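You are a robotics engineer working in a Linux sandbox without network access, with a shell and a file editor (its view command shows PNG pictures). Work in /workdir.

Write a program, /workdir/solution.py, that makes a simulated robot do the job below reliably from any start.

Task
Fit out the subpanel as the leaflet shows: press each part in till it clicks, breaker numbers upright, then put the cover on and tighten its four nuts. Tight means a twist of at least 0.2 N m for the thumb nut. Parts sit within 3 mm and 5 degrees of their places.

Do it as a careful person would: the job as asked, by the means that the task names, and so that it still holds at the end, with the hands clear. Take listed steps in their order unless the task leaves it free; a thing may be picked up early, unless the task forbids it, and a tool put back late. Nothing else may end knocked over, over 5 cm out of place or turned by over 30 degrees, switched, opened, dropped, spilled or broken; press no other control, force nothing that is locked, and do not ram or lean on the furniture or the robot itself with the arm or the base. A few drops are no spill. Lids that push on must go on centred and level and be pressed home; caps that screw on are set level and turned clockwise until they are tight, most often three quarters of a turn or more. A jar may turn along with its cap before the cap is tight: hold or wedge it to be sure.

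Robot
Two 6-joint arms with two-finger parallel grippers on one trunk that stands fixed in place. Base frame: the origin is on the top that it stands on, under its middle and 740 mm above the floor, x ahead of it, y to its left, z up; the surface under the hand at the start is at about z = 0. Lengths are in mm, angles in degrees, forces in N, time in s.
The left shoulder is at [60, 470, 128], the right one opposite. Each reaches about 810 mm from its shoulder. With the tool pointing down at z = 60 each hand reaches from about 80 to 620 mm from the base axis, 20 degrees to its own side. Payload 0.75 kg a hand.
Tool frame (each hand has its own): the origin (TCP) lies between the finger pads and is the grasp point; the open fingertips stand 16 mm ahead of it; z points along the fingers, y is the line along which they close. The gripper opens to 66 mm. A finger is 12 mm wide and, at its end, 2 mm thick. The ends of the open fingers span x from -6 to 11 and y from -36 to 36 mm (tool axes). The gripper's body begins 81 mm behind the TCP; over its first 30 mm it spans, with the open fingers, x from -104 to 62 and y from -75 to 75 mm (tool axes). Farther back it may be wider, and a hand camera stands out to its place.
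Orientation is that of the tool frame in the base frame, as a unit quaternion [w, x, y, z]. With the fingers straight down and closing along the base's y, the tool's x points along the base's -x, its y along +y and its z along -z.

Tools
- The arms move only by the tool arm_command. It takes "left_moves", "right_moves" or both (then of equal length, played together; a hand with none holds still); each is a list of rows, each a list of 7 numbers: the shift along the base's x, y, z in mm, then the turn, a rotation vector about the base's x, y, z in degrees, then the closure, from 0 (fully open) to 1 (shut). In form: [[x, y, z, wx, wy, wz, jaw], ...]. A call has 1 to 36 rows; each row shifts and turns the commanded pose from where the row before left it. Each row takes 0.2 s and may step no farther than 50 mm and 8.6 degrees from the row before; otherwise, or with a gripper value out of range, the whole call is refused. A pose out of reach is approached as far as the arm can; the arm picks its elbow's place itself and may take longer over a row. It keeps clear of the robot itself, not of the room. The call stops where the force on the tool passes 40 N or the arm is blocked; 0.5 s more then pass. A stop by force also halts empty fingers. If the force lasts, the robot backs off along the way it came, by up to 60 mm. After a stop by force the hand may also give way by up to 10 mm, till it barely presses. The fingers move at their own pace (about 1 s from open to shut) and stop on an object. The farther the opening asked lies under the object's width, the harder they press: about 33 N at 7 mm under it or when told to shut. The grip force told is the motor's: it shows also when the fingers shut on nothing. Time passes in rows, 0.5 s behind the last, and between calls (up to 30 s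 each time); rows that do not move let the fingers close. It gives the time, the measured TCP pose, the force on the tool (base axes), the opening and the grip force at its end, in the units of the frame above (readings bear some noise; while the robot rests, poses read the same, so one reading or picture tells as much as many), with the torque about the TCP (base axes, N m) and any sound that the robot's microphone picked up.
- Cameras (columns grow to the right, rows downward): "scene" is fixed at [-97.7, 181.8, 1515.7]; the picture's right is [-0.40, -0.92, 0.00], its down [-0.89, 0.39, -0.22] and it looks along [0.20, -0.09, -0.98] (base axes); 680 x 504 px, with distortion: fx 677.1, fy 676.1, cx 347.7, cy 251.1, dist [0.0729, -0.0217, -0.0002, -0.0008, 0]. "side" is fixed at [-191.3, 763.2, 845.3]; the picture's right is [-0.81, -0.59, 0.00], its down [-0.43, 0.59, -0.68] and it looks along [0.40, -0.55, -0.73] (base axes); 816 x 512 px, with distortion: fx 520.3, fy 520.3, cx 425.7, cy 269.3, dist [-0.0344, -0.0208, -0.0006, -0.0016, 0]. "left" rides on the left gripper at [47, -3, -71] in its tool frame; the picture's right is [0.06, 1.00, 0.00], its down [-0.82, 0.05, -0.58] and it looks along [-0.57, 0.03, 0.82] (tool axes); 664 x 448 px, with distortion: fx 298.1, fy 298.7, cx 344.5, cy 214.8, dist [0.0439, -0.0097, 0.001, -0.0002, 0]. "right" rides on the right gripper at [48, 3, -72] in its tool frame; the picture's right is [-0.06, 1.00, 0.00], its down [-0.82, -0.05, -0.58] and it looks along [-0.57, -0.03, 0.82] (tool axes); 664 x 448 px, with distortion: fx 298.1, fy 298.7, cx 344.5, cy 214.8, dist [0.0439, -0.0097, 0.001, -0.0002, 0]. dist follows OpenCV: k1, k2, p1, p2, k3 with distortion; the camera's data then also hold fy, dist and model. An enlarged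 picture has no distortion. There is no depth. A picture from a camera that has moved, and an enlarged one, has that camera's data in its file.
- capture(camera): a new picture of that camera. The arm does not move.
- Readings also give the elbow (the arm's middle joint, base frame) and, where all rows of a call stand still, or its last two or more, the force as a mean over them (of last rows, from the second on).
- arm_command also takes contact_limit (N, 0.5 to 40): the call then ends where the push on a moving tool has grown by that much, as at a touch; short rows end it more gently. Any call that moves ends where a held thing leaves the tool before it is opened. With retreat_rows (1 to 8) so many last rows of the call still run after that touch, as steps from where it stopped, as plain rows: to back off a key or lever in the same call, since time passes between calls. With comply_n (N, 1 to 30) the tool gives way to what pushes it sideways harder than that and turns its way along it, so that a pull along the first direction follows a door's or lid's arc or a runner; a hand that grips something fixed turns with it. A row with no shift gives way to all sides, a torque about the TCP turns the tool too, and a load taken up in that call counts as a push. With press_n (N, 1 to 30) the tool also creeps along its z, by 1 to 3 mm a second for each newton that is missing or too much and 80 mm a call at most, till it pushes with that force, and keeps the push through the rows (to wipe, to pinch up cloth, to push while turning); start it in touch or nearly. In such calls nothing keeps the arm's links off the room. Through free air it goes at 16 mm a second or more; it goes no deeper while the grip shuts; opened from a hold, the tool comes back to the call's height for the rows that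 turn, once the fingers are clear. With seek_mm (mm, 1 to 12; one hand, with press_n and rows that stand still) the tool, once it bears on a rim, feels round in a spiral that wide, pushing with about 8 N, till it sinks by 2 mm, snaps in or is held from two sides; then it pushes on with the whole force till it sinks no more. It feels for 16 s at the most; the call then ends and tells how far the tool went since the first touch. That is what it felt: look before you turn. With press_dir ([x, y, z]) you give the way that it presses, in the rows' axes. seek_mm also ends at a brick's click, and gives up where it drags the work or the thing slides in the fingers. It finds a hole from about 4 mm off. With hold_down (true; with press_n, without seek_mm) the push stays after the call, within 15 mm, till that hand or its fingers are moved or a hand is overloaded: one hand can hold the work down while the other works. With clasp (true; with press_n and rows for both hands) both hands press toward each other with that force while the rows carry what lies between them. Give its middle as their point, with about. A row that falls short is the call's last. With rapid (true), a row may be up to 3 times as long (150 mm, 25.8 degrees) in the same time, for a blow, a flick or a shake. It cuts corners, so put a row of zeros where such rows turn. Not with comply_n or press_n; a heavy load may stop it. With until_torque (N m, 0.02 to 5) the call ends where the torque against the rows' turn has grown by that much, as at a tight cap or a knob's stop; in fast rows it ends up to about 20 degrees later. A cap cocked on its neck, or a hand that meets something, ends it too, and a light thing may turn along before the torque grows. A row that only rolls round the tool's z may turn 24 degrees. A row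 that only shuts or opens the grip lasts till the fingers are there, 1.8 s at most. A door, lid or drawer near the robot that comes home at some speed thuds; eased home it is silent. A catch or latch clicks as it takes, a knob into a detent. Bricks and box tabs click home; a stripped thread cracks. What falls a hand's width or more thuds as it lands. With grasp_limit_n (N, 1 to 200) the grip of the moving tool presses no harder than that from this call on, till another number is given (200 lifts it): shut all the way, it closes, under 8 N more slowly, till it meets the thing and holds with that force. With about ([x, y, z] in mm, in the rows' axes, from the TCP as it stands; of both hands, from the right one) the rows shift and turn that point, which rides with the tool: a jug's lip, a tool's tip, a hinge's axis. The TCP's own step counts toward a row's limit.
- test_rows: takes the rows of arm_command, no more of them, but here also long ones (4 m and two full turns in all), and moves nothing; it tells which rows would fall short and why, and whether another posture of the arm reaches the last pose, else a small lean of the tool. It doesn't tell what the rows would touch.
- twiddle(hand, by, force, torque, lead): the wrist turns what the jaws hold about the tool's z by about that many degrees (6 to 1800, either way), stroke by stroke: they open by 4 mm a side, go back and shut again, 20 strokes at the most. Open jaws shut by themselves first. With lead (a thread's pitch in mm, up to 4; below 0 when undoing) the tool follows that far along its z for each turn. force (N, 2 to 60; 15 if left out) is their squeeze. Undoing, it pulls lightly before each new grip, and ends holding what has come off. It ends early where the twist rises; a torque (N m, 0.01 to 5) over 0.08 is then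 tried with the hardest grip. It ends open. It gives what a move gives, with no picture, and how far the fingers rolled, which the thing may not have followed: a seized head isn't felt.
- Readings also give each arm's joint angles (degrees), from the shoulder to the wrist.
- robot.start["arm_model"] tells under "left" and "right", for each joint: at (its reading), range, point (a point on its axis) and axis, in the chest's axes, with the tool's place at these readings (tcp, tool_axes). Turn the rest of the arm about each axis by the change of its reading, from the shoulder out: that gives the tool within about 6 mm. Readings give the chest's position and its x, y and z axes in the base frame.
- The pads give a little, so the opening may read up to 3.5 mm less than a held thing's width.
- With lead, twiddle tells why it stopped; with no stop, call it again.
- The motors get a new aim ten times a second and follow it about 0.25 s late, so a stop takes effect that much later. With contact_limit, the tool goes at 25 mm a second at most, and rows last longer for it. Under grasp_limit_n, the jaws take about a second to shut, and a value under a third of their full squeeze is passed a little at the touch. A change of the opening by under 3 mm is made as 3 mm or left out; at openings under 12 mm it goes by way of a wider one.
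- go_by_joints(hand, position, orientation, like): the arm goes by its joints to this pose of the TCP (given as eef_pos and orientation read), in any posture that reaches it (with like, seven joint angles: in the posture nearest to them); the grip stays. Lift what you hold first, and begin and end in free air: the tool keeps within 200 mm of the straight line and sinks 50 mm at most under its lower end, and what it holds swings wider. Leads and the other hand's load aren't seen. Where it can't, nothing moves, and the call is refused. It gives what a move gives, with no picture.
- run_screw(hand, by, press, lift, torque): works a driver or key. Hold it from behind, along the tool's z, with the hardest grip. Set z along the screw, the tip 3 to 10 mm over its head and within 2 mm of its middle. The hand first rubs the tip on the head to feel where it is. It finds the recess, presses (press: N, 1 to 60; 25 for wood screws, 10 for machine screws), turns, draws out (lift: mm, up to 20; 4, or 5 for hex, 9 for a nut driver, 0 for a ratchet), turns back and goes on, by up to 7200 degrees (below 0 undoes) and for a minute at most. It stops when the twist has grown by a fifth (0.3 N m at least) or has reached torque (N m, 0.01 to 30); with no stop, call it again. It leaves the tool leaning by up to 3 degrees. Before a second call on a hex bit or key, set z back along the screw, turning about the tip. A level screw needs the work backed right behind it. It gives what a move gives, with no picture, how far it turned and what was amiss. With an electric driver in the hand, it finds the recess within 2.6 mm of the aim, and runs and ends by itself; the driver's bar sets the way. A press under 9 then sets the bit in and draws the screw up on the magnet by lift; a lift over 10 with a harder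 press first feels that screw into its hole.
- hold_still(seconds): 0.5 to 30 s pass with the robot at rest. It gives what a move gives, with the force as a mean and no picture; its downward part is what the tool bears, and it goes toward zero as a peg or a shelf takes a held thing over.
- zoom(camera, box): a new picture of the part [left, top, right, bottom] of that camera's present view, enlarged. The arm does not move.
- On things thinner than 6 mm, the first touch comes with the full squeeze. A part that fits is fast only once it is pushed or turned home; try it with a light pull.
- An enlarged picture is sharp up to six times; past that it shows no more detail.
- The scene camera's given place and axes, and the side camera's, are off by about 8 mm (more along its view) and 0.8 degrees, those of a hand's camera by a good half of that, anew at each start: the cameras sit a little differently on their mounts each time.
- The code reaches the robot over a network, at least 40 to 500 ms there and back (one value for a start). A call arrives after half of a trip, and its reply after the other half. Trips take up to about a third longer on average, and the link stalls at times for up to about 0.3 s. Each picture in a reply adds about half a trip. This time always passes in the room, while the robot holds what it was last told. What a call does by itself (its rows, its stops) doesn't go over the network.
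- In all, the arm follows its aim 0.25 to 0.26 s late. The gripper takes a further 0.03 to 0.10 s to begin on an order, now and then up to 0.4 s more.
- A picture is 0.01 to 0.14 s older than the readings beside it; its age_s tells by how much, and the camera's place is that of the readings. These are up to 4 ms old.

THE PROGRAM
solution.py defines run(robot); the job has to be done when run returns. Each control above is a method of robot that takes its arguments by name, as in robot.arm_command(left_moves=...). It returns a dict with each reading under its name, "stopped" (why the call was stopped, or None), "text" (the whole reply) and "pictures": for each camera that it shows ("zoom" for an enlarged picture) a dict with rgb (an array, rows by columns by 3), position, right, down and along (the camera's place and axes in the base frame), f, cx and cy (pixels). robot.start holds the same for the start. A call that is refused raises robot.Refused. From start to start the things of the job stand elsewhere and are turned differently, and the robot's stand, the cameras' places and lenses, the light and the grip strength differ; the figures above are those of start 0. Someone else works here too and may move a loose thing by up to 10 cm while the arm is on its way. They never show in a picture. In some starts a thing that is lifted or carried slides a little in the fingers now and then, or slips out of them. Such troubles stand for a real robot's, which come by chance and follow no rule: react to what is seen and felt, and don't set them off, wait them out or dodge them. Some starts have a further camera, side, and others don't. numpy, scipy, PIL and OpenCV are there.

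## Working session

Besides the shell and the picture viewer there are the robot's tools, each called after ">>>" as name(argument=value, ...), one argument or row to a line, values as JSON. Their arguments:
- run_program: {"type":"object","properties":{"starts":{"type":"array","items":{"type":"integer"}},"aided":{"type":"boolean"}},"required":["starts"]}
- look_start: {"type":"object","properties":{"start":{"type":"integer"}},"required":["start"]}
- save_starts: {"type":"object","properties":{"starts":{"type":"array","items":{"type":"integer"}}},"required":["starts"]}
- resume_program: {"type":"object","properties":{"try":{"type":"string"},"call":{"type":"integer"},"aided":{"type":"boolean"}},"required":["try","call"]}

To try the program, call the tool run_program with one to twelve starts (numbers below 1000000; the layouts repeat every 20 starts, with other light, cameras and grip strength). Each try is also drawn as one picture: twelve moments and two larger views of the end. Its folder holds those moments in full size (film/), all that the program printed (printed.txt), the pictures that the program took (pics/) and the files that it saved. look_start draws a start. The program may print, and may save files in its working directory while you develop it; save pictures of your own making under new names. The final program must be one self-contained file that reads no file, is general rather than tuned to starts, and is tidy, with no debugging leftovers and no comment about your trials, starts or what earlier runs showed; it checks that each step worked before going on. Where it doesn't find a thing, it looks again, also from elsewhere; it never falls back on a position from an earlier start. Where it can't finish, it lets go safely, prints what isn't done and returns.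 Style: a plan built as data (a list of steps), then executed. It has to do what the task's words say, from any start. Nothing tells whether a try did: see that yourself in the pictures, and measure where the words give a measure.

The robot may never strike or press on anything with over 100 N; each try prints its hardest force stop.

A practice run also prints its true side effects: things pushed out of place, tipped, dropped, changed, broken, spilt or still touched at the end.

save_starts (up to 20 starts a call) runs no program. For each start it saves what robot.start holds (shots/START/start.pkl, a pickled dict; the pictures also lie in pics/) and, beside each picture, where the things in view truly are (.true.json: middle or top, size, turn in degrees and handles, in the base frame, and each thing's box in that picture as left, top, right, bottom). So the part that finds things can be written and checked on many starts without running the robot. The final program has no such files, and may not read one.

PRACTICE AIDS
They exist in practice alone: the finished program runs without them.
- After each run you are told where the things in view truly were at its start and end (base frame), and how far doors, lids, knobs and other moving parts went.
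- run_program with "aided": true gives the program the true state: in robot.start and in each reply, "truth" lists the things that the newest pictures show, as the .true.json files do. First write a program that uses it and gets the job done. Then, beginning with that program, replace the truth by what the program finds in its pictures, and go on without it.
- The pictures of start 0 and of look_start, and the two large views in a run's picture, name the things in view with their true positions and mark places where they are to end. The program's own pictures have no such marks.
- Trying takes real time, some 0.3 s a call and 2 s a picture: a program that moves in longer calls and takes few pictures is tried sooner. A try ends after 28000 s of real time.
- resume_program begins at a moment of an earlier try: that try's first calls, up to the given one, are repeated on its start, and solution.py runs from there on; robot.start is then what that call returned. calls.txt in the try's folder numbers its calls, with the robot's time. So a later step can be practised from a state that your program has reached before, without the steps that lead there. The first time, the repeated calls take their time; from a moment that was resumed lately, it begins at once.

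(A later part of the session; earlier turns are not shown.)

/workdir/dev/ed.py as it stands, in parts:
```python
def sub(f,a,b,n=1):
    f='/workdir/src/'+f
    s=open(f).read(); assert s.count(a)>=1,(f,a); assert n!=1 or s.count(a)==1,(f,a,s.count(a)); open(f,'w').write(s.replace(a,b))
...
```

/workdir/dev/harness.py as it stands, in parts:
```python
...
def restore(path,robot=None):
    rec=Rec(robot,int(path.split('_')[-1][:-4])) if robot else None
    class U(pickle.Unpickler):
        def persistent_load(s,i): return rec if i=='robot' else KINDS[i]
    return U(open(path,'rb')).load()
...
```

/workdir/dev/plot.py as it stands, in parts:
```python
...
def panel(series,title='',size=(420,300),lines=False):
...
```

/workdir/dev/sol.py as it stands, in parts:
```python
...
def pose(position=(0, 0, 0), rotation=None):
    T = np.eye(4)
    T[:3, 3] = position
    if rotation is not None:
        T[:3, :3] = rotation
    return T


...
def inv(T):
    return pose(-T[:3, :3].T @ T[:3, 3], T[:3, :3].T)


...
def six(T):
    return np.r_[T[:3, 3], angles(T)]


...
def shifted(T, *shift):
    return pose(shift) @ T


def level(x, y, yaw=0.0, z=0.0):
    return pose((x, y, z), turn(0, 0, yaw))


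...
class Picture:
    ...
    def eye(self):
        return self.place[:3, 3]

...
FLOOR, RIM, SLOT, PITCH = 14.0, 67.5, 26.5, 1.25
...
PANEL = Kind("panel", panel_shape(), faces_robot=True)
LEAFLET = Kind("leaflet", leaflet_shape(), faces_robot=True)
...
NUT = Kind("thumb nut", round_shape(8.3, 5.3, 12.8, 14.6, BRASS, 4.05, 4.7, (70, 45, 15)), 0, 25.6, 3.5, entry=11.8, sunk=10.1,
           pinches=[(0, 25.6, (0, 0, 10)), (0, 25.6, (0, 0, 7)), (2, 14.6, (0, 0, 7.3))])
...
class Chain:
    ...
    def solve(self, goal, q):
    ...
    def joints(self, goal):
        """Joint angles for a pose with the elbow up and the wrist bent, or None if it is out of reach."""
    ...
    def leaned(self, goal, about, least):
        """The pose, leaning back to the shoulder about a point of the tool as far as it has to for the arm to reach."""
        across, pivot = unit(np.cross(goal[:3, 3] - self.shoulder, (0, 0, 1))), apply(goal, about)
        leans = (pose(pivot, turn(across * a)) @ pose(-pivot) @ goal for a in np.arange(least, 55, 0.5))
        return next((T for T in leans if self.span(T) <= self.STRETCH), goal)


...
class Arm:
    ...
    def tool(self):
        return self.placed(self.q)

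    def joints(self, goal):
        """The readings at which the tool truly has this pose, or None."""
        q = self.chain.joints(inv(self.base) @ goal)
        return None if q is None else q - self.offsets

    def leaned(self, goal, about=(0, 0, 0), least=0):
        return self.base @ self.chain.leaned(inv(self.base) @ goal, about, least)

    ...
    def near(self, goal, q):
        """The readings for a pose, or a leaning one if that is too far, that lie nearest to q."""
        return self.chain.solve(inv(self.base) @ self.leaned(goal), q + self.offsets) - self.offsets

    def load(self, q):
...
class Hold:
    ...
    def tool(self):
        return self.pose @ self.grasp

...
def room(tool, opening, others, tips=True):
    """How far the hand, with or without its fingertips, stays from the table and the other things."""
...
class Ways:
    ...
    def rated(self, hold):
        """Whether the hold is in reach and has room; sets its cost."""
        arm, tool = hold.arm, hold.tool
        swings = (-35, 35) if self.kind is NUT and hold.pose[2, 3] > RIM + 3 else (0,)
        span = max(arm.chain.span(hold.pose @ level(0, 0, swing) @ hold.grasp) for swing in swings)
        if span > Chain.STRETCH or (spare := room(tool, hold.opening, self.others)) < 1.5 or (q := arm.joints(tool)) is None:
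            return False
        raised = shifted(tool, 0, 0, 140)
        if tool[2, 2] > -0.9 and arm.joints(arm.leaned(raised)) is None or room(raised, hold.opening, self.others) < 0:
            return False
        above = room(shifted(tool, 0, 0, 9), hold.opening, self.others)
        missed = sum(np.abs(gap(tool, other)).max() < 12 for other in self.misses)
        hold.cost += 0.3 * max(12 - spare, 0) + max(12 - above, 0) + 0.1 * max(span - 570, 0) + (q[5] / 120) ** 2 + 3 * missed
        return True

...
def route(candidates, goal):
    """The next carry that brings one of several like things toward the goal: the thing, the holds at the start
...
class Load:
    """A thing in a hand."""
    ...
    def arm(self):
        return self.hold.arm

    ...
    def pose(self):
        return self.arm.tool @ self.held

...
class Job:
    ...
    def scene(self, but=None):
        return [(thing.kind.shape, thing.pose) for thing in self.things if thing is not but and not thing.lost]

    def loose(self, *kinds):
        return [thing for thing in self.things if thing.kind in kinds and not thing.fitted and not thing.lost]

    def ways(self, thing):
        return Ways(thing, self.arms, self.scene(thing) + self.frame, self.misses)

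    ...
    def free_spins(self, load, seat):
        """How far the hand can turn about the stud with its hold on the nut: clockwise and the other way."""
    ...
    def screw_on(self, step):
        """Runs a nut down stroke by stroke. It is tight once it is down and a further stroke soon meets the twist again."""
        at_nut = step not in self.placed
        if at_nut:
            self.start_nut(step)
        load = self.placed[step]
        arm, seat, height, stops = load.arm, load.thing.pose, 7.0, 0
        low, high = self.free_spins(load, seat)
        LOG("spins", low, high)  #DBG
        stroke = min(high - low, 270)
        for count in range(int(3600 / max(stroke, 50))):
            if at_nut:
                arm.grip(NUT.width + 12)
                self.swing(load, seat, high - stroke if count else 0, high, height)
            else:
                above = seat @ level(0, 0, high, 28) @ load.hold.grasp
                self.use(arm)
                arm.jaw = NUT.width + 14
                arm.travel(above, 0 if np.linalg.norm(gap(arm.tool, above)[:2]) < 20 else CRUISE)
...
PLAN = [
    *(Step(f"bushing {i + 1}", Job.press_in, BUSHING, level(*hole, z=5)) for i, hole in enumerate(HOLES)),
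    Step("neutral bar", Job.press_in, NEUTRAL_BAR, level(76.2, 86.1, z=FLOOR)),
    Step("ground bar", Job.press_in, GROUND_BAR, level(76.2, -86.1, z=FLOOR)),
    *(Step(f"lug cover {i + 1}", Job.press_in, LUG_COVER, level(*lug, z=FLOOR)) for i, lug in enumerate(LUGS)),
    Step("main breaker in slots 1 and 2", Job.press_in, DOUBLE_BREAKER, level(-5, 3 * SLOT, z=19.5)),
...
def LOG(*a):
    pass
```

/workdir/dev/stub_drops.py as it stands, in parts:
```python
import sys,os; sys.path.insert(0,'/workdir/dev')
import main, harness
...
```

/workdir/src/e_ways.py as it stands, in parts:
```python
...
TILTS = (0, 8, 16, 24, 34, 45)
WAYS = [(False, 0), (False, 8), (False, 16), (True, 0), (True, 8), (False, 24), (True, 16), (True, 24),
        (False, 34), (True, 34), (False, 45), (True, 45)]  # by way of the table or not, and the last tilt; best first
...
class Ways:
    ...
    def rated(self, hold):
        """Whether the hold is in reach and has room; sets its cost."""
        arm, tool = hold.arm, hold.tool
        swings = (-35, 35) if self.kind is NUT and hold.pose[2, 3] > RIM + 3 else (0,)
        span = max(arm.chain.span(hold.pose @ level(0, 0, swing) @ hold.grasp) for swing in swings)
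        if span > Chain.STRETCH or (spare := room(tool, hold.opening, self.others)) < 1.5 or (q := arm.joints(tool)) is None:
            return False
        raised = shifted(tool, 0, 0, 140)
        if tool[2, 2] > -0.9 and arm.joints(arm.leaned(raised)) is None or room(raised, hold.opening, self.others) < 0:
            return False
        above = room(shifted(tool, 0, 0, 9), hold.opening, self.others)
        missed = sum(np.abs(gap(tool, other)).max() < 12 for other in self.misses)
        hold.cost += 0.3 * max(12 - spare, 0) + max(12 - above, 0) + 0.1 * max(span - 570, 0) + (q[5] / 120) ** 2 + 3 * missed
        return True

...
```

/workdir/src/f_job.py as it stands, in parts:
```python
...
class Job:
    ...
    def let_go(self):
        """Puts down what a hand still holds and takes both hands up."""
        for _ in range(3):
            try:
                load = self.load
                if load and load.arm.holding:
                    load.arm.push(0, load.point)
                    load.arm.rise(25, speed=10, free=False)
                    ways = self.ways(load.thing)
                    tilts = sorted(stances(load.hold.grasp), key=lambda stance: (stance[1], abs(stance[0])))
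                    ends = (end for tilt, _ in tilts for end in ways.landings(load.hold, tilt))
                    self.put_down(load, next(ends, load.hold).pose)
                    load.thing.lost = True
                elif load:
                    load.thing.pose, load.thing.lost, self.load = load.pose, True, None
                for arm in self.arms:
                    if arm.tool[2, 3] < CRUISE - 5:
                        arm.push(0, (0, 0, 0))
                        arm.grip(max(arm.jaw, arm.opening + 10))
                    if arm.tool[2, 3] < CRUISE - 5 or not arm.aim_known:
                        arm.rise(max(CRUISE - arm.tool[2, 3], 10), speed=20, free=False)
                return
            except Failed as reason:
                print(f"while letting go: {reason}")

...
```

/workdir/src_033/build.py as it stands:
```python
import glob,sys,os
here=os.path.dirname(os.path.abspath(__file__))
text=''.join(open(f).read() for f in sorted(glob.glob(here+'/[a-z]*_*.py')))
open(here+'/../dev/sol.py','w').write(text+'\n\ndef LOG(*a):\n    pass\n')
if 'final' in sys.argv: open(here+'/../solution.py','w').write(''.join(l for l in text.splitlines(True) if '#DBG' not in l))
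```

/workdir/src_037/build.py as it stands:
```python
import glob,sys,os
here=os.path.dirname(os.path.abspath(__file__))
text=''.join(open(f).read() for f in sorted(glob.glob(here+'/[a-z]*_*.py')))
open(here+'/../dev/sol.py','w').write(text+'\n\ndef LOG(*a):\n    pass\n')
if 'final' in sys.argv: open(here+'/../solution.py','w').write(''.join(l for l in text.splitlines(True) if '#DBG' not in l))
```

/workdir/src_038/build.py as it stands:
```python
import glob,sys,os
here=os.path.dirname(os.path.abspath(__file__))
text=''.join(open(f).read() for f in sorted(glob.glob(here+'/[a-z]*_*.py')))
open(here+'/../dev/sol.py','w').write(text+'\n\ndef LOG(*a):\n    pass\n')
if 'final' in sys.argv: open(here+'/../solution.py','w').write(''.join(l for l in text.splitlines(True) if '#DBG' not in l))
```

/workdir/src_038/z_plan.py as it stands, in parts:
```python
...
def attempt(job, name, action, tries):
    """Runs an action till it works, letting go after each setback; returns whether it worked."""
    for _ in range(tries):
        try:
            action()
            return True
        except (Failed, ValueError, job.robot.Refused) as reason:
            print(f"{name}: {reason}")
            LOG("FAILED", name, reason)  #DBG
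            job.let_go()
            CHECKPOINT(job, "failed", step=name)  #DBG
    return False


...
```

```bash
cd /workdir; cat > /tmp/e1.py <<'EOF'
import sys; sys.path.insert(0,'/workdir/dev')
from ed import *
sub('e_ways.py','''        swings = (-35, 35) if self.kind is NUT and hold.pose[2, 3] > RIM + 3 else (0,)
        span = max(arm.chain.span(hold.pose @ level(0, 0, swing) @ hold.grasp) for swing in swings)
''','''        on_stud = self.kind is NUT and hold.pose[2, 3] > RIM + 3
        swings = [level(0, 0, spin, z) for spin, z in product((-40, 0, 40), (0, NUT.entry))] if on_stud else [np.eye(4)]
        span = max(arm.chain.span(inv(arm.base) @ hold.pose @ swing @ hold.grasp) for swing in swings)
''')
sub('f_job.py','''        stroke = min(high - low, 270)
        for count in range(int(3600 / max(stroke, 50))):''','''        stroke = np.clip(high - low, 50, 270)
        for count in range(int(3600 / stroke)):''')
sub('d_arm.py','''        return self.chain.solve(inv(self.base) @ self.leaned(goal), q + self.offsets) - self.offsets
''','''        q = self.chain.solve(inv(self.base) @ self.leaned(goal), q + self.offsets) - self.offsets
        return np.clip(q, self.chain.range[:, 0] + 3, self.chain.range[:, 1] - 3)
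''')
EOF
python /tmp/e1.py; python src/build.py
cat > dev/t_nuts.py <<'EOF'
from harness import *
from sol import *
import glob
for d in sys.argv[1:]:
    cks=sorted(glob.glob(d+'/ck_*.pkl'),key=lambda f:int(f.split('_')[-1][:-4]))
    for ck in cks:
        job,x=restore(ck)
        if x.get('step')=='thumb nut 1': break
    else: print(d,'none'); continue
    line=f'{d[-12:]} {job.panel.pose[:2,3].round()}'
    for step in PLAN[-4:]:
        things=job.loose(NUT); seat=job.panel.pose@step.seat; line+=' |'
        for _ in range(3):
            hop=route([job.ways(t) for t in things],seat)
            if not hop: line+=' NONE'; break
            th,a,b,last=hop; th.pose=b.pose; things=[th]
            line+=f' {a.arm.side[0].upper()}{np.degrees(np.arccos(-.99999*a.tool[2,2])):.0f}'
            if last:
                th.fitted=True; lo,hi=job.free_spins(Load(th,b,inv(b.grasp)),b.pose); line+=f' [{lo},{hi}]'; break
    print(line,flush=True)
EOF
cd dev; time python t_nuts.py ../runs/037_start*; ls ../runs | grep -E "^03[1-6]" | tr '\n' ' '
```

```text
/037_start80 [287.  99.] | L0 [-160,150] | L16 [-50,50] | L0 [-160,150] | L0 [-160,150]
/037_start81 [ 338. -149.] | L0 [-150,160] | L0 R0 [-160,150] | L24 [-60,50] | L16 R0 [-150,160]
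/037_start82 [338.  48.] | L0 [-150,160] | L0 R0 [-140,170] | L0 [-160,150] | L8 [-60,70]
/037_start83 [344. 101.] | L0 [-150,160] | L0 R8 [-60,60] | L0 [-160,150] | L0 [-150,160]
/037_start84 [292. 102.] | L0 [-160,150] | L16 [-50,50] | L0 [-160,150] | L0 [-150,160]
/037_start85 [340. 101.] | L0 [-150,160] | L0 R8 [-60,60] | L0 [-160,150] | L0 [-150,160]
/037_start86 [343.  51.] | L0 [-160,150] | L0 R0 [-160,150] | L0 [-150,160] | L8 [-60,70]
/037_start87 [335.  50.] | L0 [-150,160] | L0 R0 [-150,160] | L0 [-160,150] | L8 [-60,70]
/037_start88 [343.  50.] | L0 [-160,150] | L0 R0 [-150,160] | L0 [-150,160] | L8 [-60,70]
/037_start89 [343.  51.] | L0 [-150,160] | L0 R0 [-160,150] | L0 [-160,150] | L8 [-50,0]
031_start50 031_start51 031_start52 031_start53 031_start54 031_start55 031_start56 031_start57 031_start58 031_start59 032_start60 032_start61 032_start62 032_start63 033_start0 033_start1 033_start12 033_start14 033_start17 033_start3 033_start6 033_start9 034_start0 035_start0 036_start1 036_start12 036_start15 036_start2 036_start3 036_start4 036_start5 036_start8 
real	3m27.624s
user	3m8.760s
sys	0m1.784s
```

```bash
cd /workdir/dev; cat > /tmp/t.py <<'EOF'
import sys; sys.path.insert(0,'/workdir/dev')
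from harness import *
from sol import *
import glob
def get(d,name):
    for ck in sorted(glob.glob(d+'/ck_*.pkl'),key=lambda f:int(f.split('_')[-1][:-4])):
        job,x=restore(ck)
        if x.get('step')==name: return job
job=get('../runs/037_start89','thumb nut 4')
seat=job.panel.pose@PLAN[-1].seat
th,a,b,last=route([job.ways(t) for t in job.loose(NUT)],seat)
print(b.arm.side,last,b.cost,six(b.pose),b.tool[:3,2])
others=job.scene(th)+job.frame
for spin in range(-90,91,10):
    tools=[b.pose@level(0,0,spin,z)@b.grasp for z in (0,NUT.entry)]
    print(spin,[b.arm.joints(t) for t in tools],round(b.arm.chain.span(inv(b.arm.base)@tools[1])),round(room(tools[0],NUT.width+12,others,False),1))
print([(t.kind.name,t.pose[:3,3].round()) for t in job.things if t.kind in (LEAFLET,PANEL,NUT)])
EOF
python /tmp/t.py; grep -n "spins\|stroke" ../runs/037_start89/log.txt | tail -50 | cut -c1-150 | head -12
```

```text
left True 5.68097256547162 [240.05 -83.03  71.7    0.     0.     0.24] [ 0.   -0.14 -0.99]
-90 [None, None] 617 16.3
-80 [None, None] 612 16.3
-70 [None, None] 607 16.3
-60 [None, None] 602 16.3
-50 [array([ 69.84,  51.58,  34.31,   6.07,  91.94, 105.93]), array([ 69.83,  52.13,  30.99,   6.09,  94.69, 106.3 ])] 597 16.3
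-40 [array([ 70.06,  49.4 ,  38.44,   5.48,  88.7 , 115.81]), array([ 70.06,  49.68,  35.67,   5.47,  91.18, 116.12])] 592 16.3
-30 [array([ 70.38,  47.66,  41.72,   4.67,  85.99, 125.9 ]), array([ 70.38,  47.78,  39.24,   4.65,  88.34, 126.16])] 587 16.3
-20 [array([ 70.78,  46.29,  44.28,   3.66,  83.77, 136.18]), array([ 70.78,  46.31,  41.98,   3.64,  86.04, 136.39])] 584 16.3
-10 [array([ 71.24,  45.25,  46.2 ,   2.46,  82.05, 146.64]), array([ 71.24,  45.21,  44.03,   2.44,  84.27, 146.79])] 581 16.3
0 [array([ 71.76,  44.53,  47.53,   1.11,  80.84, 157.24]), array([ 71.76,  44.45,  45.42,   1.09,  83.02, 157.34])] 579 16.3
10 [None, None] 577 16.3
20 [None, None] 577 16.3
30 [array([  73.46,   44.27,   48.01,   -3.33,   80.39, -170.59]), array([  73.45,   44.17,   45.93,   -3.32,   82.56, -170.66])] 578 16.3
40 [array([  74.  ,   44.8 ,   47.02,   -4.74,   81.31, -159.92]), array([  74.  ,   44.74,   44.89,   -4.73,   83.5 , -160.05])] 580 16.3
50 [array([  74.5 ,   45.66,   45.44,   -6.03,   82.75, -149.38]), array([  74.49,   45.64,   43.21,   -6.01,   84.98, -149.56])] 582 16.3
60 [array([  74.93,   46.84,   43.24,   -7.15,   84.69, -138.99]), array([  74.93,   46.9 ,   40.87,   -7.13,   86.98, -139.22])] 585 16.3
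70 [array([  75.3 ,   48.37,   40.38,   -8.08,   87.12, -128.79]), array([  75.3 ,   48.55,   37.79,   -8.07,   89.52, -129.07])] 589 16.3
80 [array([  75.58,   50.29,   36.75,   -8.79,   90.05, -118.79]), array([  75.58,   50.66,   33.78,   -8.8 ,   92.63, -119.12])] 594 16.3
90 [array([  75.77,   52.71,   32.12,   -9.29,   93.58, -109.  ]), None] 599 16.3
[('panel', array([343.,  51.,   0.])), ('leaflet', array([603.,  76.,   0.])), ('thumb nut', array([239., 185.,  72.])), ('thumb nut', array([639., 365.,   0.])), ('thumb nut', array([448., -82.,  72.])), ('thumb nut', array([447., 186.,  72.]))]
498:#710 stroke 7 0.09 109.44 stopped in row 16 (left hand): the torque grew by the amount asked; the commanded pose is now the measured one [-0.02, 0
504:#718 stroke 8 0.44 22.8 stopped in row 5 (left hand): the torque grew by the amount asked; the commanded pose is now the measured one [0.04, 0.04,
524:#745 spins 0 50
527:#750 stroke 0 8.21 50.02 None [0.11, -0.07, 0.04] 23.5
529:#754 stroke 1 8.04 49.63 None [0.07, -0.08, 0.02] 23.5
531:#758 stroke 2 7.86 49.59 None [0.2, 0.03, 0.04] 23.5
533:#762 stroke 3 7.69 49.43 None [0.12, 0.1, 0.04] 23.5
535:#766 stroke 4 7.52 49.77 None [-0.16, -0.12, 0.03] 23.5
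538:#771 stroke 5 7.22 49.84 None [0.02, 0.18, 0.07] 23.5
540:#775 stroke 6 7.05 49.6 None [0.1, 0.18, 0.06] 23.5
542:#779 stroke 7 6.88 49.75 None [0.25, 0.02, 0.07] 23.5
544:#783 stroke 8 6.7 49.85 None [-0.18, -0.19, 0.07] 23.3
```

```bash
cd /workdir; cat > /tmp/e2.py <<'EOF'
import sys; sys.path.insert(0,'/workdir/dev')
from ed import *
sub('e_ways.py','''        raised = shifted(tool, 0, 0, 140)
        if tool[2, 2]''','''        if on_stud and abs(q[5]) > 120:  # the wrist has to roll either way
            return False
        raised = shifted(tool, 0, 0, 140)
        if tool[2, 2]''')
sub('e_ways.py','(True, 8), (False, 24), (True, 16), (True, 24),','(True, 8), (True, 16), (False, 24), (True, 24),')
EOF
python /tmp/e2.py; python src/build.py; cd dev; (timeout 560 python t_nuts.py ../runs/037_start8[1-4] ../runs/037_start89 > /tmp/n1.txt 2>&1 &) ; timeout 560 python t_nuts.py ../runs/031_start5* > /tmp/n2.txt 2>&1; cat /tmp/n1.txt /tmp/n2.txt
```

```text
/037_start81 [ 338. -149.] | L0 [-150,160] | L0 R0 [-160,150] | L0 R16 [-60,70] | L16 R0 [-150,160]
/037_start82 [338.  48.] | L0 [-150,160] | L0 R0 [-140,170] | L0 [-160,150] | L8 [-60,70]
/037_start83 [344. 101.] | L0 [-150,160] | L0 R8 [-60,60] | L0 [-160,150] | L0 [-150,160]
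/037_start84 [292. 102.] | L0 [-160,150] | L16 [-50,50] | L0 [-160,150] | L0 [-150,160]
/037_start89 [343.  51.] | L0 [-150,160] | L0 R0 [-160,150] | L0 [-160,150] | L8 [-60,70]
/031_start50 [339.  51.] | L0 [-150,160] | L0 R0 [-150,160] | L0 [-160,150] | L8 [-60,70]
/031_start51 [286. 101.] | L0 [-160,150] | L16 [-50,60] | L0 [-150,160] | L0 [-160,150]
../runs/031_start52 none
../runs/031_start53 none
/031_start54 [292.  98.] | L0 [-160,150] | L16 [-40,50] | L0 [-160,150] | L0 [-160,150]
/031_start55 [337.  54.] | L0 [-160,160] | L0 R0 [-150,160] | L0 [-150,160] | L8 [-70,80]
/031_start56 [342.  55.] | L0 [-150,160] | L0 R0 [-150,160] | L0 [-160,150] | L8 [-70,70]
/031_start57 [286. 101.] | L0 [-160,150] | L16 [-50,60] | L0 [-160,150] | L0 [-160,150]
../runs/031_start58 none
/031_start59 [340. 150.] | L0 [-160,150] | L16 [-70,60] | L0 [-150,160] | L0 [-150,160]
```

```bash
cd /workdir; cat > /tmp/e3.py <<'EOF'
import sys; sys.path.insert(0,'/workdir/dev')
from ed import *
sub('z_plan.py','''    """Runs an action till it works, letting go after each setback; returns whether it worked."""''','''    """Runs an action till it works, letting go safely whatever goes wrong; returns whether it worked."""''')
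sub('z_plan.py','''        except (Failed, ValueError, job.robot.Refused) as reason:
            print(f"{name}: {reason}")
''','''        except Exception as reason:
            print(f"{name}: {reason}")
            LOG(__import__("traceback").format_exc()) if not isinstance(reason, Failed) else 0  #DBG
''')
sub('f_job.py','''            except Failed as reason:
                print(f"while letting go''','''            except Exception as reason:
                print(f"while letting go''')
EOF
python /tmp/e3.py; python src/build.py; cp dev/stub_whole.py solution.py
```

```text
(no output)
```

>>> run_program(
  starts=[101,102,104,107,108,121],
)

```text
start 101: the program ran to its end; ended at 1481 s after 773 calls; force stops 0; side effects: none; picture: runs/040_start101/film.png
truly, at the start (base frame, mm): panel cover middle [262.0, 230.0, 13.0], turned -113.0 degrees; cable bushing middle [505.0, -329.0, 11.0], turned -85.0 degrees; cable bushing middle [508.0, -384.0, 11.0], turned -105.0 degrees; cable bushing middle [506.0, -480.0, 11.0], turned -95.0 degrees; neutral bar middle [254.0, -615.0, 13.0], turned -35.0 degrees; ground bar middle [346.0, -614.0, 13.0], turned -23.0 degrees; lug cover middle [554.0, -539.0, 12.0], turned -82.0 degrees; lug cover middle [553.0, -597.0, 12.0], turned -119.0 degrees; double breaker middle [360.0, -515.0, 35.0], turned -101.0 degrees; red breaker middle [231.0, -538.0, 35.0], turned -85.0 degrees; blue breaker middle [384.0, -428.0, 35.0], turned -97.0 degrees; yellow breaker middle [194.0, -364.0, 35.0], turned -80.0 degrees; red breaker middle [231.0, -465.0, 35.0], turned -81.0 degrees; red breaker middle [275.0, -416.0, 35.0], turned -91.0 degrees; blue breaker middle [346.0, -366.0, 35.0],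 turned -87.0 degrees; thumb nut middle [521.0, 17.0, 8.0], turned -65.0 degrees
truly, at the end (base frame, mm): panel cover middle [339.0, -151.0, 81.0], turned -90.0 degrees; cable bushing middle [258.0, -225.0, 16.0], turned -81.0 degrees; cable bushing middle [258.0, -150.0, 16.0], turned -155.0 degrees; cable bushing middle [258.0, -75.0, 16.0], turned -94.0 degrees; neutral bar middle [416.0, -64.0, 27.0], turned 91.0 degrees; ground bar middle [416.0, -236.0, 27.0], turned 90.0 degrees; lug cover middle [416.0, -171.0, 26.0], turned -67.0 degrees; lug cover middle [416.0, -129.0, 26.0], turned -87.0 degrees; double breaker middle [335.0, -71.0, 55.0], turned -91.0 degrees; red breaker middle [335.0, -216.0, 55.0], turned -90.0 degrees; blue breaker middle [335.0, -242.0, 55.0], turned -89.0 degrees; yellow breaker middle [335.0, -163.0, 55.0], turned -90.0 degrees; red breaker middle [335.0, -190.0, 55.0], turned -90.0 degrees; red breaker middle [335.0, -110.0, 55.0], turned -89.0 degrees; blue breaker middle [335.0, -137.0, 55.0], turned -90.0 degrees; thumb nut middle [236.0, -284.0, 78.0], turned -135.0 degrees
DONE

start 102: the program ran to its end; ended at 2105 s after 1097 calls; force stops 0; side effects: none; picture: runs/040_start102/film.png
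truly, at the start (base frame, mm): panel cover middle [315.0, 423.0, 13.0], turned -99.0 degrees; cable bushing middle [529.0, -115.0, 11.0], turned -126.0 degrees; cable bushing middle [516.0, -184.0, 11.0], turned -110.0 degrees; cable bushing middle [454.0, -179.0, 11.0], turned -58.0 degrees; neutral bar middle [281.0, -434.0, 13.0], turned -25.0 degrees; ground bar middle [362.0, -395.0, 13.0], turned 8.0 degrees; lug cover middle [574.0, -268.0, 12.0], turned -94.0 degrees; lug cover middle [588.0, -331.0, 12.0], turned -118.0 degrees; double breaker middle [376.0, -311.0, 35.0], turned -75.0 degrees; red breaker middle [207.0, -336.0, 35.0], turned -84.0 degrees; blue breaker middle [371.0, -212.0, 35.0], turned -94.0 degrees; yellow breaker middle [169.0, -140.0, 35.0], turned -88.0 degrees; red breaker middle [176.0, -288.0, 35.0], turned -94.0 degrees; red breaker middle [179.0, -201.0, 35.0], turned -111.0 degrees; blue breaker middle [328.0, -164.0, 35.0], turned -96.0 degrees; thumb nut middle [539.0, 234.0, 8.0], turned -110.0 degrees
truly, at the end (base frame, mm): panel cover middle [339.0, 51.0, 81.0], turned -90.0 degrees; cable bushing middle [258.0, -25.0, 16.0], turned -158.0 degrees; cable bushing middle [258.0, 125.0, 16.0], turned 11.0 degrees; cable bushing middle [258.0, 50.0, 16.0], turned -88.0 degrees; neutral bar middle [416.0, 136.0, 27.0], turned 90.0 degrees; ground bar middle [416.0, -36.0, 27.0], turned 90.0 degrees; lug cover middle [416.0, 29.0, 26.0], turned -63.0 degrees; lug cover middle [416.0, 71.0, 26.0], turned 168.0 degrees; double breaker middle [335.0, 129.0, 55.0], turned -89.0 degrees; red breaker middle [335.0, -16.0, 55.0], turned -90.0 degrees; blue breaker middle [335.0, -42.0, 55.0], turned -90.0 degrees; yellow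 breaker middle [335.0, 37.0, 55.0], turned -90.0 degrees; red breaker middle [335.0, 11.0, 55.0], turned -90.0 degrees; red breaker middle [335.0, 90.0, 55.0], turned -90.0 degrees; blue breaker middle [335.0, 63.0, 55.0], turned -89.0 degrees; thumb nut middle [236.0, -84.0, 78.0], turned -178.0 degrees
cover: the cover does not go into its place
cover: the cover does not go into its place
DONE

start 104: the program ran to its end; ended at 1899 s after 946 calls; force stops 0; side effects: none; picture: runs/040_start104/film.png
truly, at the start (base frame, mm): panel cover middle [283.0, 459.0, 13.0], turned -92.0 degrees; cable bushing middle [411.0, -95.0, 11.0], turned -90.0 degrees; cable bushing middle [344.0, -210.0, 11.0], turned -91.0 degrees; cable bushing middle [408.0, -149.0, 11.0], turned -71.0 degrees; neutral bar middle [190.0, -320.0, 13.0], turned 19.0 degrees; ground bar middle [274.0, -382.0, 13.0], turned 10.0 degrees; lug cover middle [433.0, -309.0, 12.0], turned -68.0 degrees; lug cover middle [483.0, -354.0, 12.0], turned -78.0 degrees; double breaker middle [312.0, -275.0, 35.0], turned -88.0 degrees; red breaker middle [112.0, -162.0, 35.0], turned -62.0 degrees; blue breaker middle [325.0, -157.0, 35.0], turned -100.0 degrees; yellow breaker middle [213.0, -117.0, 35.0], turned -94.0 degrees; red breaker middle [203.0, -265.0, 35.0], turned -92.0 degrees; red breaker middle [214.0, -211.0, 35.0], turned -82.0 degrees; blue breaker middle [310.0, -100.0, 35.0], turned -80.0 degrees; thumb nut middle [526.0, 320.0, 8.0], turned -58.0 degrees
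truly, at the end (base frame, mm): panel cover middle [289.0, 101.0, 81.0], turned -90.0 degrees; cable bushing middle [208.0, 100.0, 16.0], turned 3.0 degrees; cable bushing middle [208.0, 25.0, 16.0], turned -158.0 degrees; cable bushing middle [208.0, 175.0, 16.0], turned -114.0 degrees; neutral bar middle [366.0, 186.0, 27.0], turned -90.0 degrees; lug cover middle [366.0, 121.0, 26.0], turned -108.0 degrees; double breaker middle [285.0, 179.0, 55.0], turned -89.0 degrees; red breaker middle [285.0, 140.0, 55.0], turned -90.0 degrees; blue breaker middle [285.0, 113.0, 55.0], turned -89.0 degrees; yellow breaker middle [285.0, 87.0, 55.0], turned -89.0 degrees; red breaker middle [285.0, 34.0, 55.0], turned -89.0 degrees; red breaker middle [285.0, 61.0, 55.0], turned -91.0 degrees; blue breaker middle [285.0, 8.0, 55.0], turned -90.0 degrees; thumb nut middle [186.0, 234.0, 78.0], turned -123.0 degrees; thumb nut middle [394.0, -34.0, 78.0], turned -156.0 degrees; thumb nut middle [186.0, -34.0, 78.0], turned 172.0 degrees
lug cover 2: the lug cover has slid too far in the fingers
main breaker in slots 1 and 2: the double breaker is not where it was
blue breaker in slot 4: the right hand lost what it held
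thumb nut 2: the left hand lost what it held
DONE

start 107: the program ran to its end; ended at 1841 s after 916 calls; force stops 0; side effects: none; picture: runs/040_start107/film.png
truly, at the start (base frame, mm): panel cover middle [298.0, 431.0, 13.0], turned -105.0 degrees; cable bushing middle [462.0, -160.0, 11.0], turned -93.0 degrees; cable bushing middle [490.0, -242.0, 11.0], turned -86.0 degrees; cable bushing middle [483.0, -296.0, 11.0], turned -75.0 degrees; neutral bar middle [208.0, -370.0, 13.0], turned 3.0 degrees; ground bar middle [358.0, -369.0, 13.0], turned -16.0 degrees; lug cover middle [466.0, -347.0, 12.0], turned -111.0 degrees; lug cover middle [552.0, -369.0, 12.0], turned -66.0 degrees; double breaker middle [361.0, -283.0, 35.0], turned -78.0 degrees; red breaker middle [251.0, -326.0, 35.0], turned -93.0 degrees; blue breaker middle [365.0, -218.0, 35.0], turned -90.0 degrees; yellow breaker middle [270.0, -159.0, 35.0], turned -106.0 degrees; red breaker middle [178.0, -268.0, 35.0], turned -92.0 degrees; red breaker middle [227.0, -216.0, 35.0], turned -97.0 degrees; blue breaker middle [381.0, -147.0, 35.0], turned -91.0 degrees; thumb nut middle [521.0, 225.0, 8.0], turned -107.0 degrees
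truly, at the end (base frame, mm): panel cover middle [339.0, 51.0, 81.0], turned -90.0 degrees; cable bushing middle [258.0, -25.0, 16.0], turned -110.0 degrees; cable bushing middle [258.0, 50.0, 16.0], turned -114.0 degrees; cable bushing middle [258.0, 125.0, 16.0], turned 44.0 degrees; neutral bar middle [416.0, 136.0, 27.0], turned 90.0 degrees; ground bar middle [416.0, -36.0, 27.0], turned 89.0 degrees; lug cover middle [416.0, 29.0, 26.0], turned -78.0 degrees; lug cover middle [416.0, 71.0, 26.0], turned 149.0 degrees; double breaker middle [335.0, 129.0, 55.0], turned -90.0 degrees; red breaker middle [335.0, -16.0, 55.0], turned -89.0 degrees; blue breaker middle [335.0, -42.0, 55.0], turned -90.0 degrees; yellow breaker middle [335.0, 37.0, 55.0], turned -90.0 degrees; red breaker middle [335.0, 10.0, 55.0], turned -90.0 degrees; red breaker middle [335.0, 90.0, 55.0], turned -89.0 degrees; blue breaker middle [335.0, 63.0, 55.0], turned -90.0 degrees; thumb nut middle [236.0, -84.0, 78.0], turned -151.0 degrees
red breaker in slot 6: the right hand lost what it held
red breaker in slot 6: the right hand lost what it held
thumb nut 2: the left hand lost what it held
DONE

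start 108: the program ran to its end; ended at 1731 s after 914 calls; force stops 0; side effects: none; picture: runs/040_start108/film.png
truly, at the start (base frame, mm): panel cover middle [306.0, 429.0, 13.0], turned -95.0 degrees; cable bushing middle [469.0, -164.0, 11.0], turned -91.0 degrees; cable bushing middle [474.0, -214.0, 11.0], turned -96.0 degrees; cable bushing middle [501.0, -270.0, 11.0], turned -104.0 degrees; neutral bar middle [342.0, -428.0, 13.0], turned -7.0 degrees; ground bar middle [276.0, -387.0, 13.0], turned 5.0 degrees; lug cover middle [453.0, -351.0, 12.0], turned -115.0 degrees; lug cover middle [439.0, -414.0, 12.0], turned -57.0 degrees; double breaker middle [380.0, -333.0, 35.0], turned -87.0 degrees; red breaker middle [159.0, -259.0, 35.0], turned -116.0 degrees; blue breaker middle [362.0, -226.0, 35.0], turned -62.0 degrees; yellow breaker middle [256.0, -157.0, 35.0], turned -83.0 degrees; red breaker middle [259.0, -295.0, 35.0], turned -103.0 degrees; red breaker middle [256.0, -235.0, 35.0], turned -90.0 degrees; blue breaker middle [362.0, -144.0, 35.0], turned -87.0 degrees; thumb nut middle [535.0, 274.0, 8.0], turned -71.0 degrees
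truly, at the end (base frame, mm): panel cover middle [339.0, 51.0, 81.0], turned -90.0 degrees; cable bushing middle [258.0, 50.0, 16.0], turned -152.0 degrees; cable bushing middle [258.0, -25.0, 16.0], turned -123.0 degrees; cable bushing middle [258.0, 125.0, 16.0], turned 25.0 degrees; neutral bar middle [416.0, 136.0, 27.0], turned 90.0 degrees; ground bar middle [416.0, -36.0, 27.0], turned 90.0 degrees; lug cover middle [416.0, 29.0, 26.0], turned 104.0 degrees; lug cover middle [416.0, 71.0, 26.0], turned 97.0 degrees; double breaker middle [335.0, 129.0, 55.0], turned -90.0 degrees; red breaker middle [335.0, 90.0, 55.0], turned -90.0 degrees; blue breaker middle [335.0, -42.0, 55.0], turned -90.0 degrees; yellow breaker middle [335.0, 37.0, 55.0], turned -90.0 degrees; red breaker middle [335.0, 11.0, 55.0], turned -90.0 degrees; red breaker middle [335.0, -16.0, 55.0], turned -89.0 degrees; blue breaker middle [335.0, 63.0, 55.0], turned -90.0 degrees; thumb nut middle [236.0, -84.0, 78.0], turned 169.0 degrees
thumb nut 2: the fingers missed the thumb nut
DONE

start 121: the program crashed; ended at 51 s after 42 calls; force stops 0; side effects: none; picture: runs/040_start121/film.png
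truly, at the start (base frame, mm): panel cover middle [262.0, 230.0, 13.0], turned -113.0 degrees; cable bushing middle [505.0, -328.0, 11.0], turned -85.0 degrees; cable bushing middle [508.0, -384.0, 11.0], turned -105.0 degrees; cable bushing middle [506.0, -480.0, 11.0], turned -95.0 degrees; neutral bar middle [254.0, -615.0, 13.0], turned -35.0 degrees; ground bar middle [346.0, -613.0, 13.0], turned -23.0 degrees; lug cover middle [554.0, -539.0, 12.0], turned -82.0 degrees; lug cover middle [554.0, -597.0, 12.0], turned -119.0 degrees; double breaker middle [360.0, -515.0, 35.0], turned -101.0 degrees; red breaker middle [231.0, -538.0, 35.0], turned -85.0 degrees; blue breaker middle [384.0, -428.0, 35.0], turned -97.0 degrees; yellow breaker middle [195.0, -364.0, 35.0], turned -80.0 degrees; red breaker middle [232.0, -465.0, 35.0], turned -81.0 degrees; red breaker middle [275.0, -416.0, 35.0], turned -91.0 degrees; blue breaker middle [346.0, -366.0, 35.0], turned -87.0 degrees; thumb nut middle [521.0, 18.0, 8.0], turned -65.0 degrees
truly, at the end (base frame, mm): panel cover middle [262.0, 230.0, 13.0], turned -113.0 degrees; cable bushing middle [505.0, -328.0, 11.0], turned -85.0 degrees; cable bushing middle [508.0, -384.0, 11.0], turned -105.0 degrees; cable bushing middle [506.0, -480.0, 11.0], turned -95.0 degrees; neutral bar middle [254.0, -615.0, 13.0], turned -35.0 degrees; ground bar middle [346.0, -613.0, 13.0], turned -23.0 degrees; lug cover middle [554.0, -539.0, 12.0], turned -82.0 degrees; lug cover middle [554.0, -597.0, 12.0], turned -119.0 degrees; double breaker middle [360.0, -515.0, 35.0], turned -101.0 degrees; red breaker middle [231.0, -538.0, 35.0], turned -85.0 degrees; blue breaker middle [384.0, -428.0, 35.0], turned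 -97.0 degrees; yellow breaker middle [195.0, -364.0, 35.0], turned -80.0 degrees; red breaker middle [232.0, -465.0, 35.0], turned -81.0 degrees; red breaker middle [275.0, -416.0, 35.0], turned -91.0 degrees; blue breaker middle [346.0, -366.0, 35.0], turned -87.0 degrees; thumb nut middle [521.0, 18.0, 8.0], turned -65.0 degrees
ready: the panel is not in sight
ready: the panel is not in sight
Traceback (most recent call last):
  File "solution.py", line 4, in run
    main.TRIES[0]=7; main.fresh(robot)
                     ~~~~~~~~~~^^^^^^^
  File "/workdir/dev/main.py", line 27, in fresh
    steps(ready(robot),0,last,skip)
          ~~~~~^^^^^^^
  File "/workdir/dev/main.py", line 25, in ready
    job=Job(Rec(robot)); assert attempt(job,'ready',job.get_ready,2); return job
                                ~~~~~~~^^^^^^^^^^^^^^^^^^^^^^^^^^^^^
AssertionError
```

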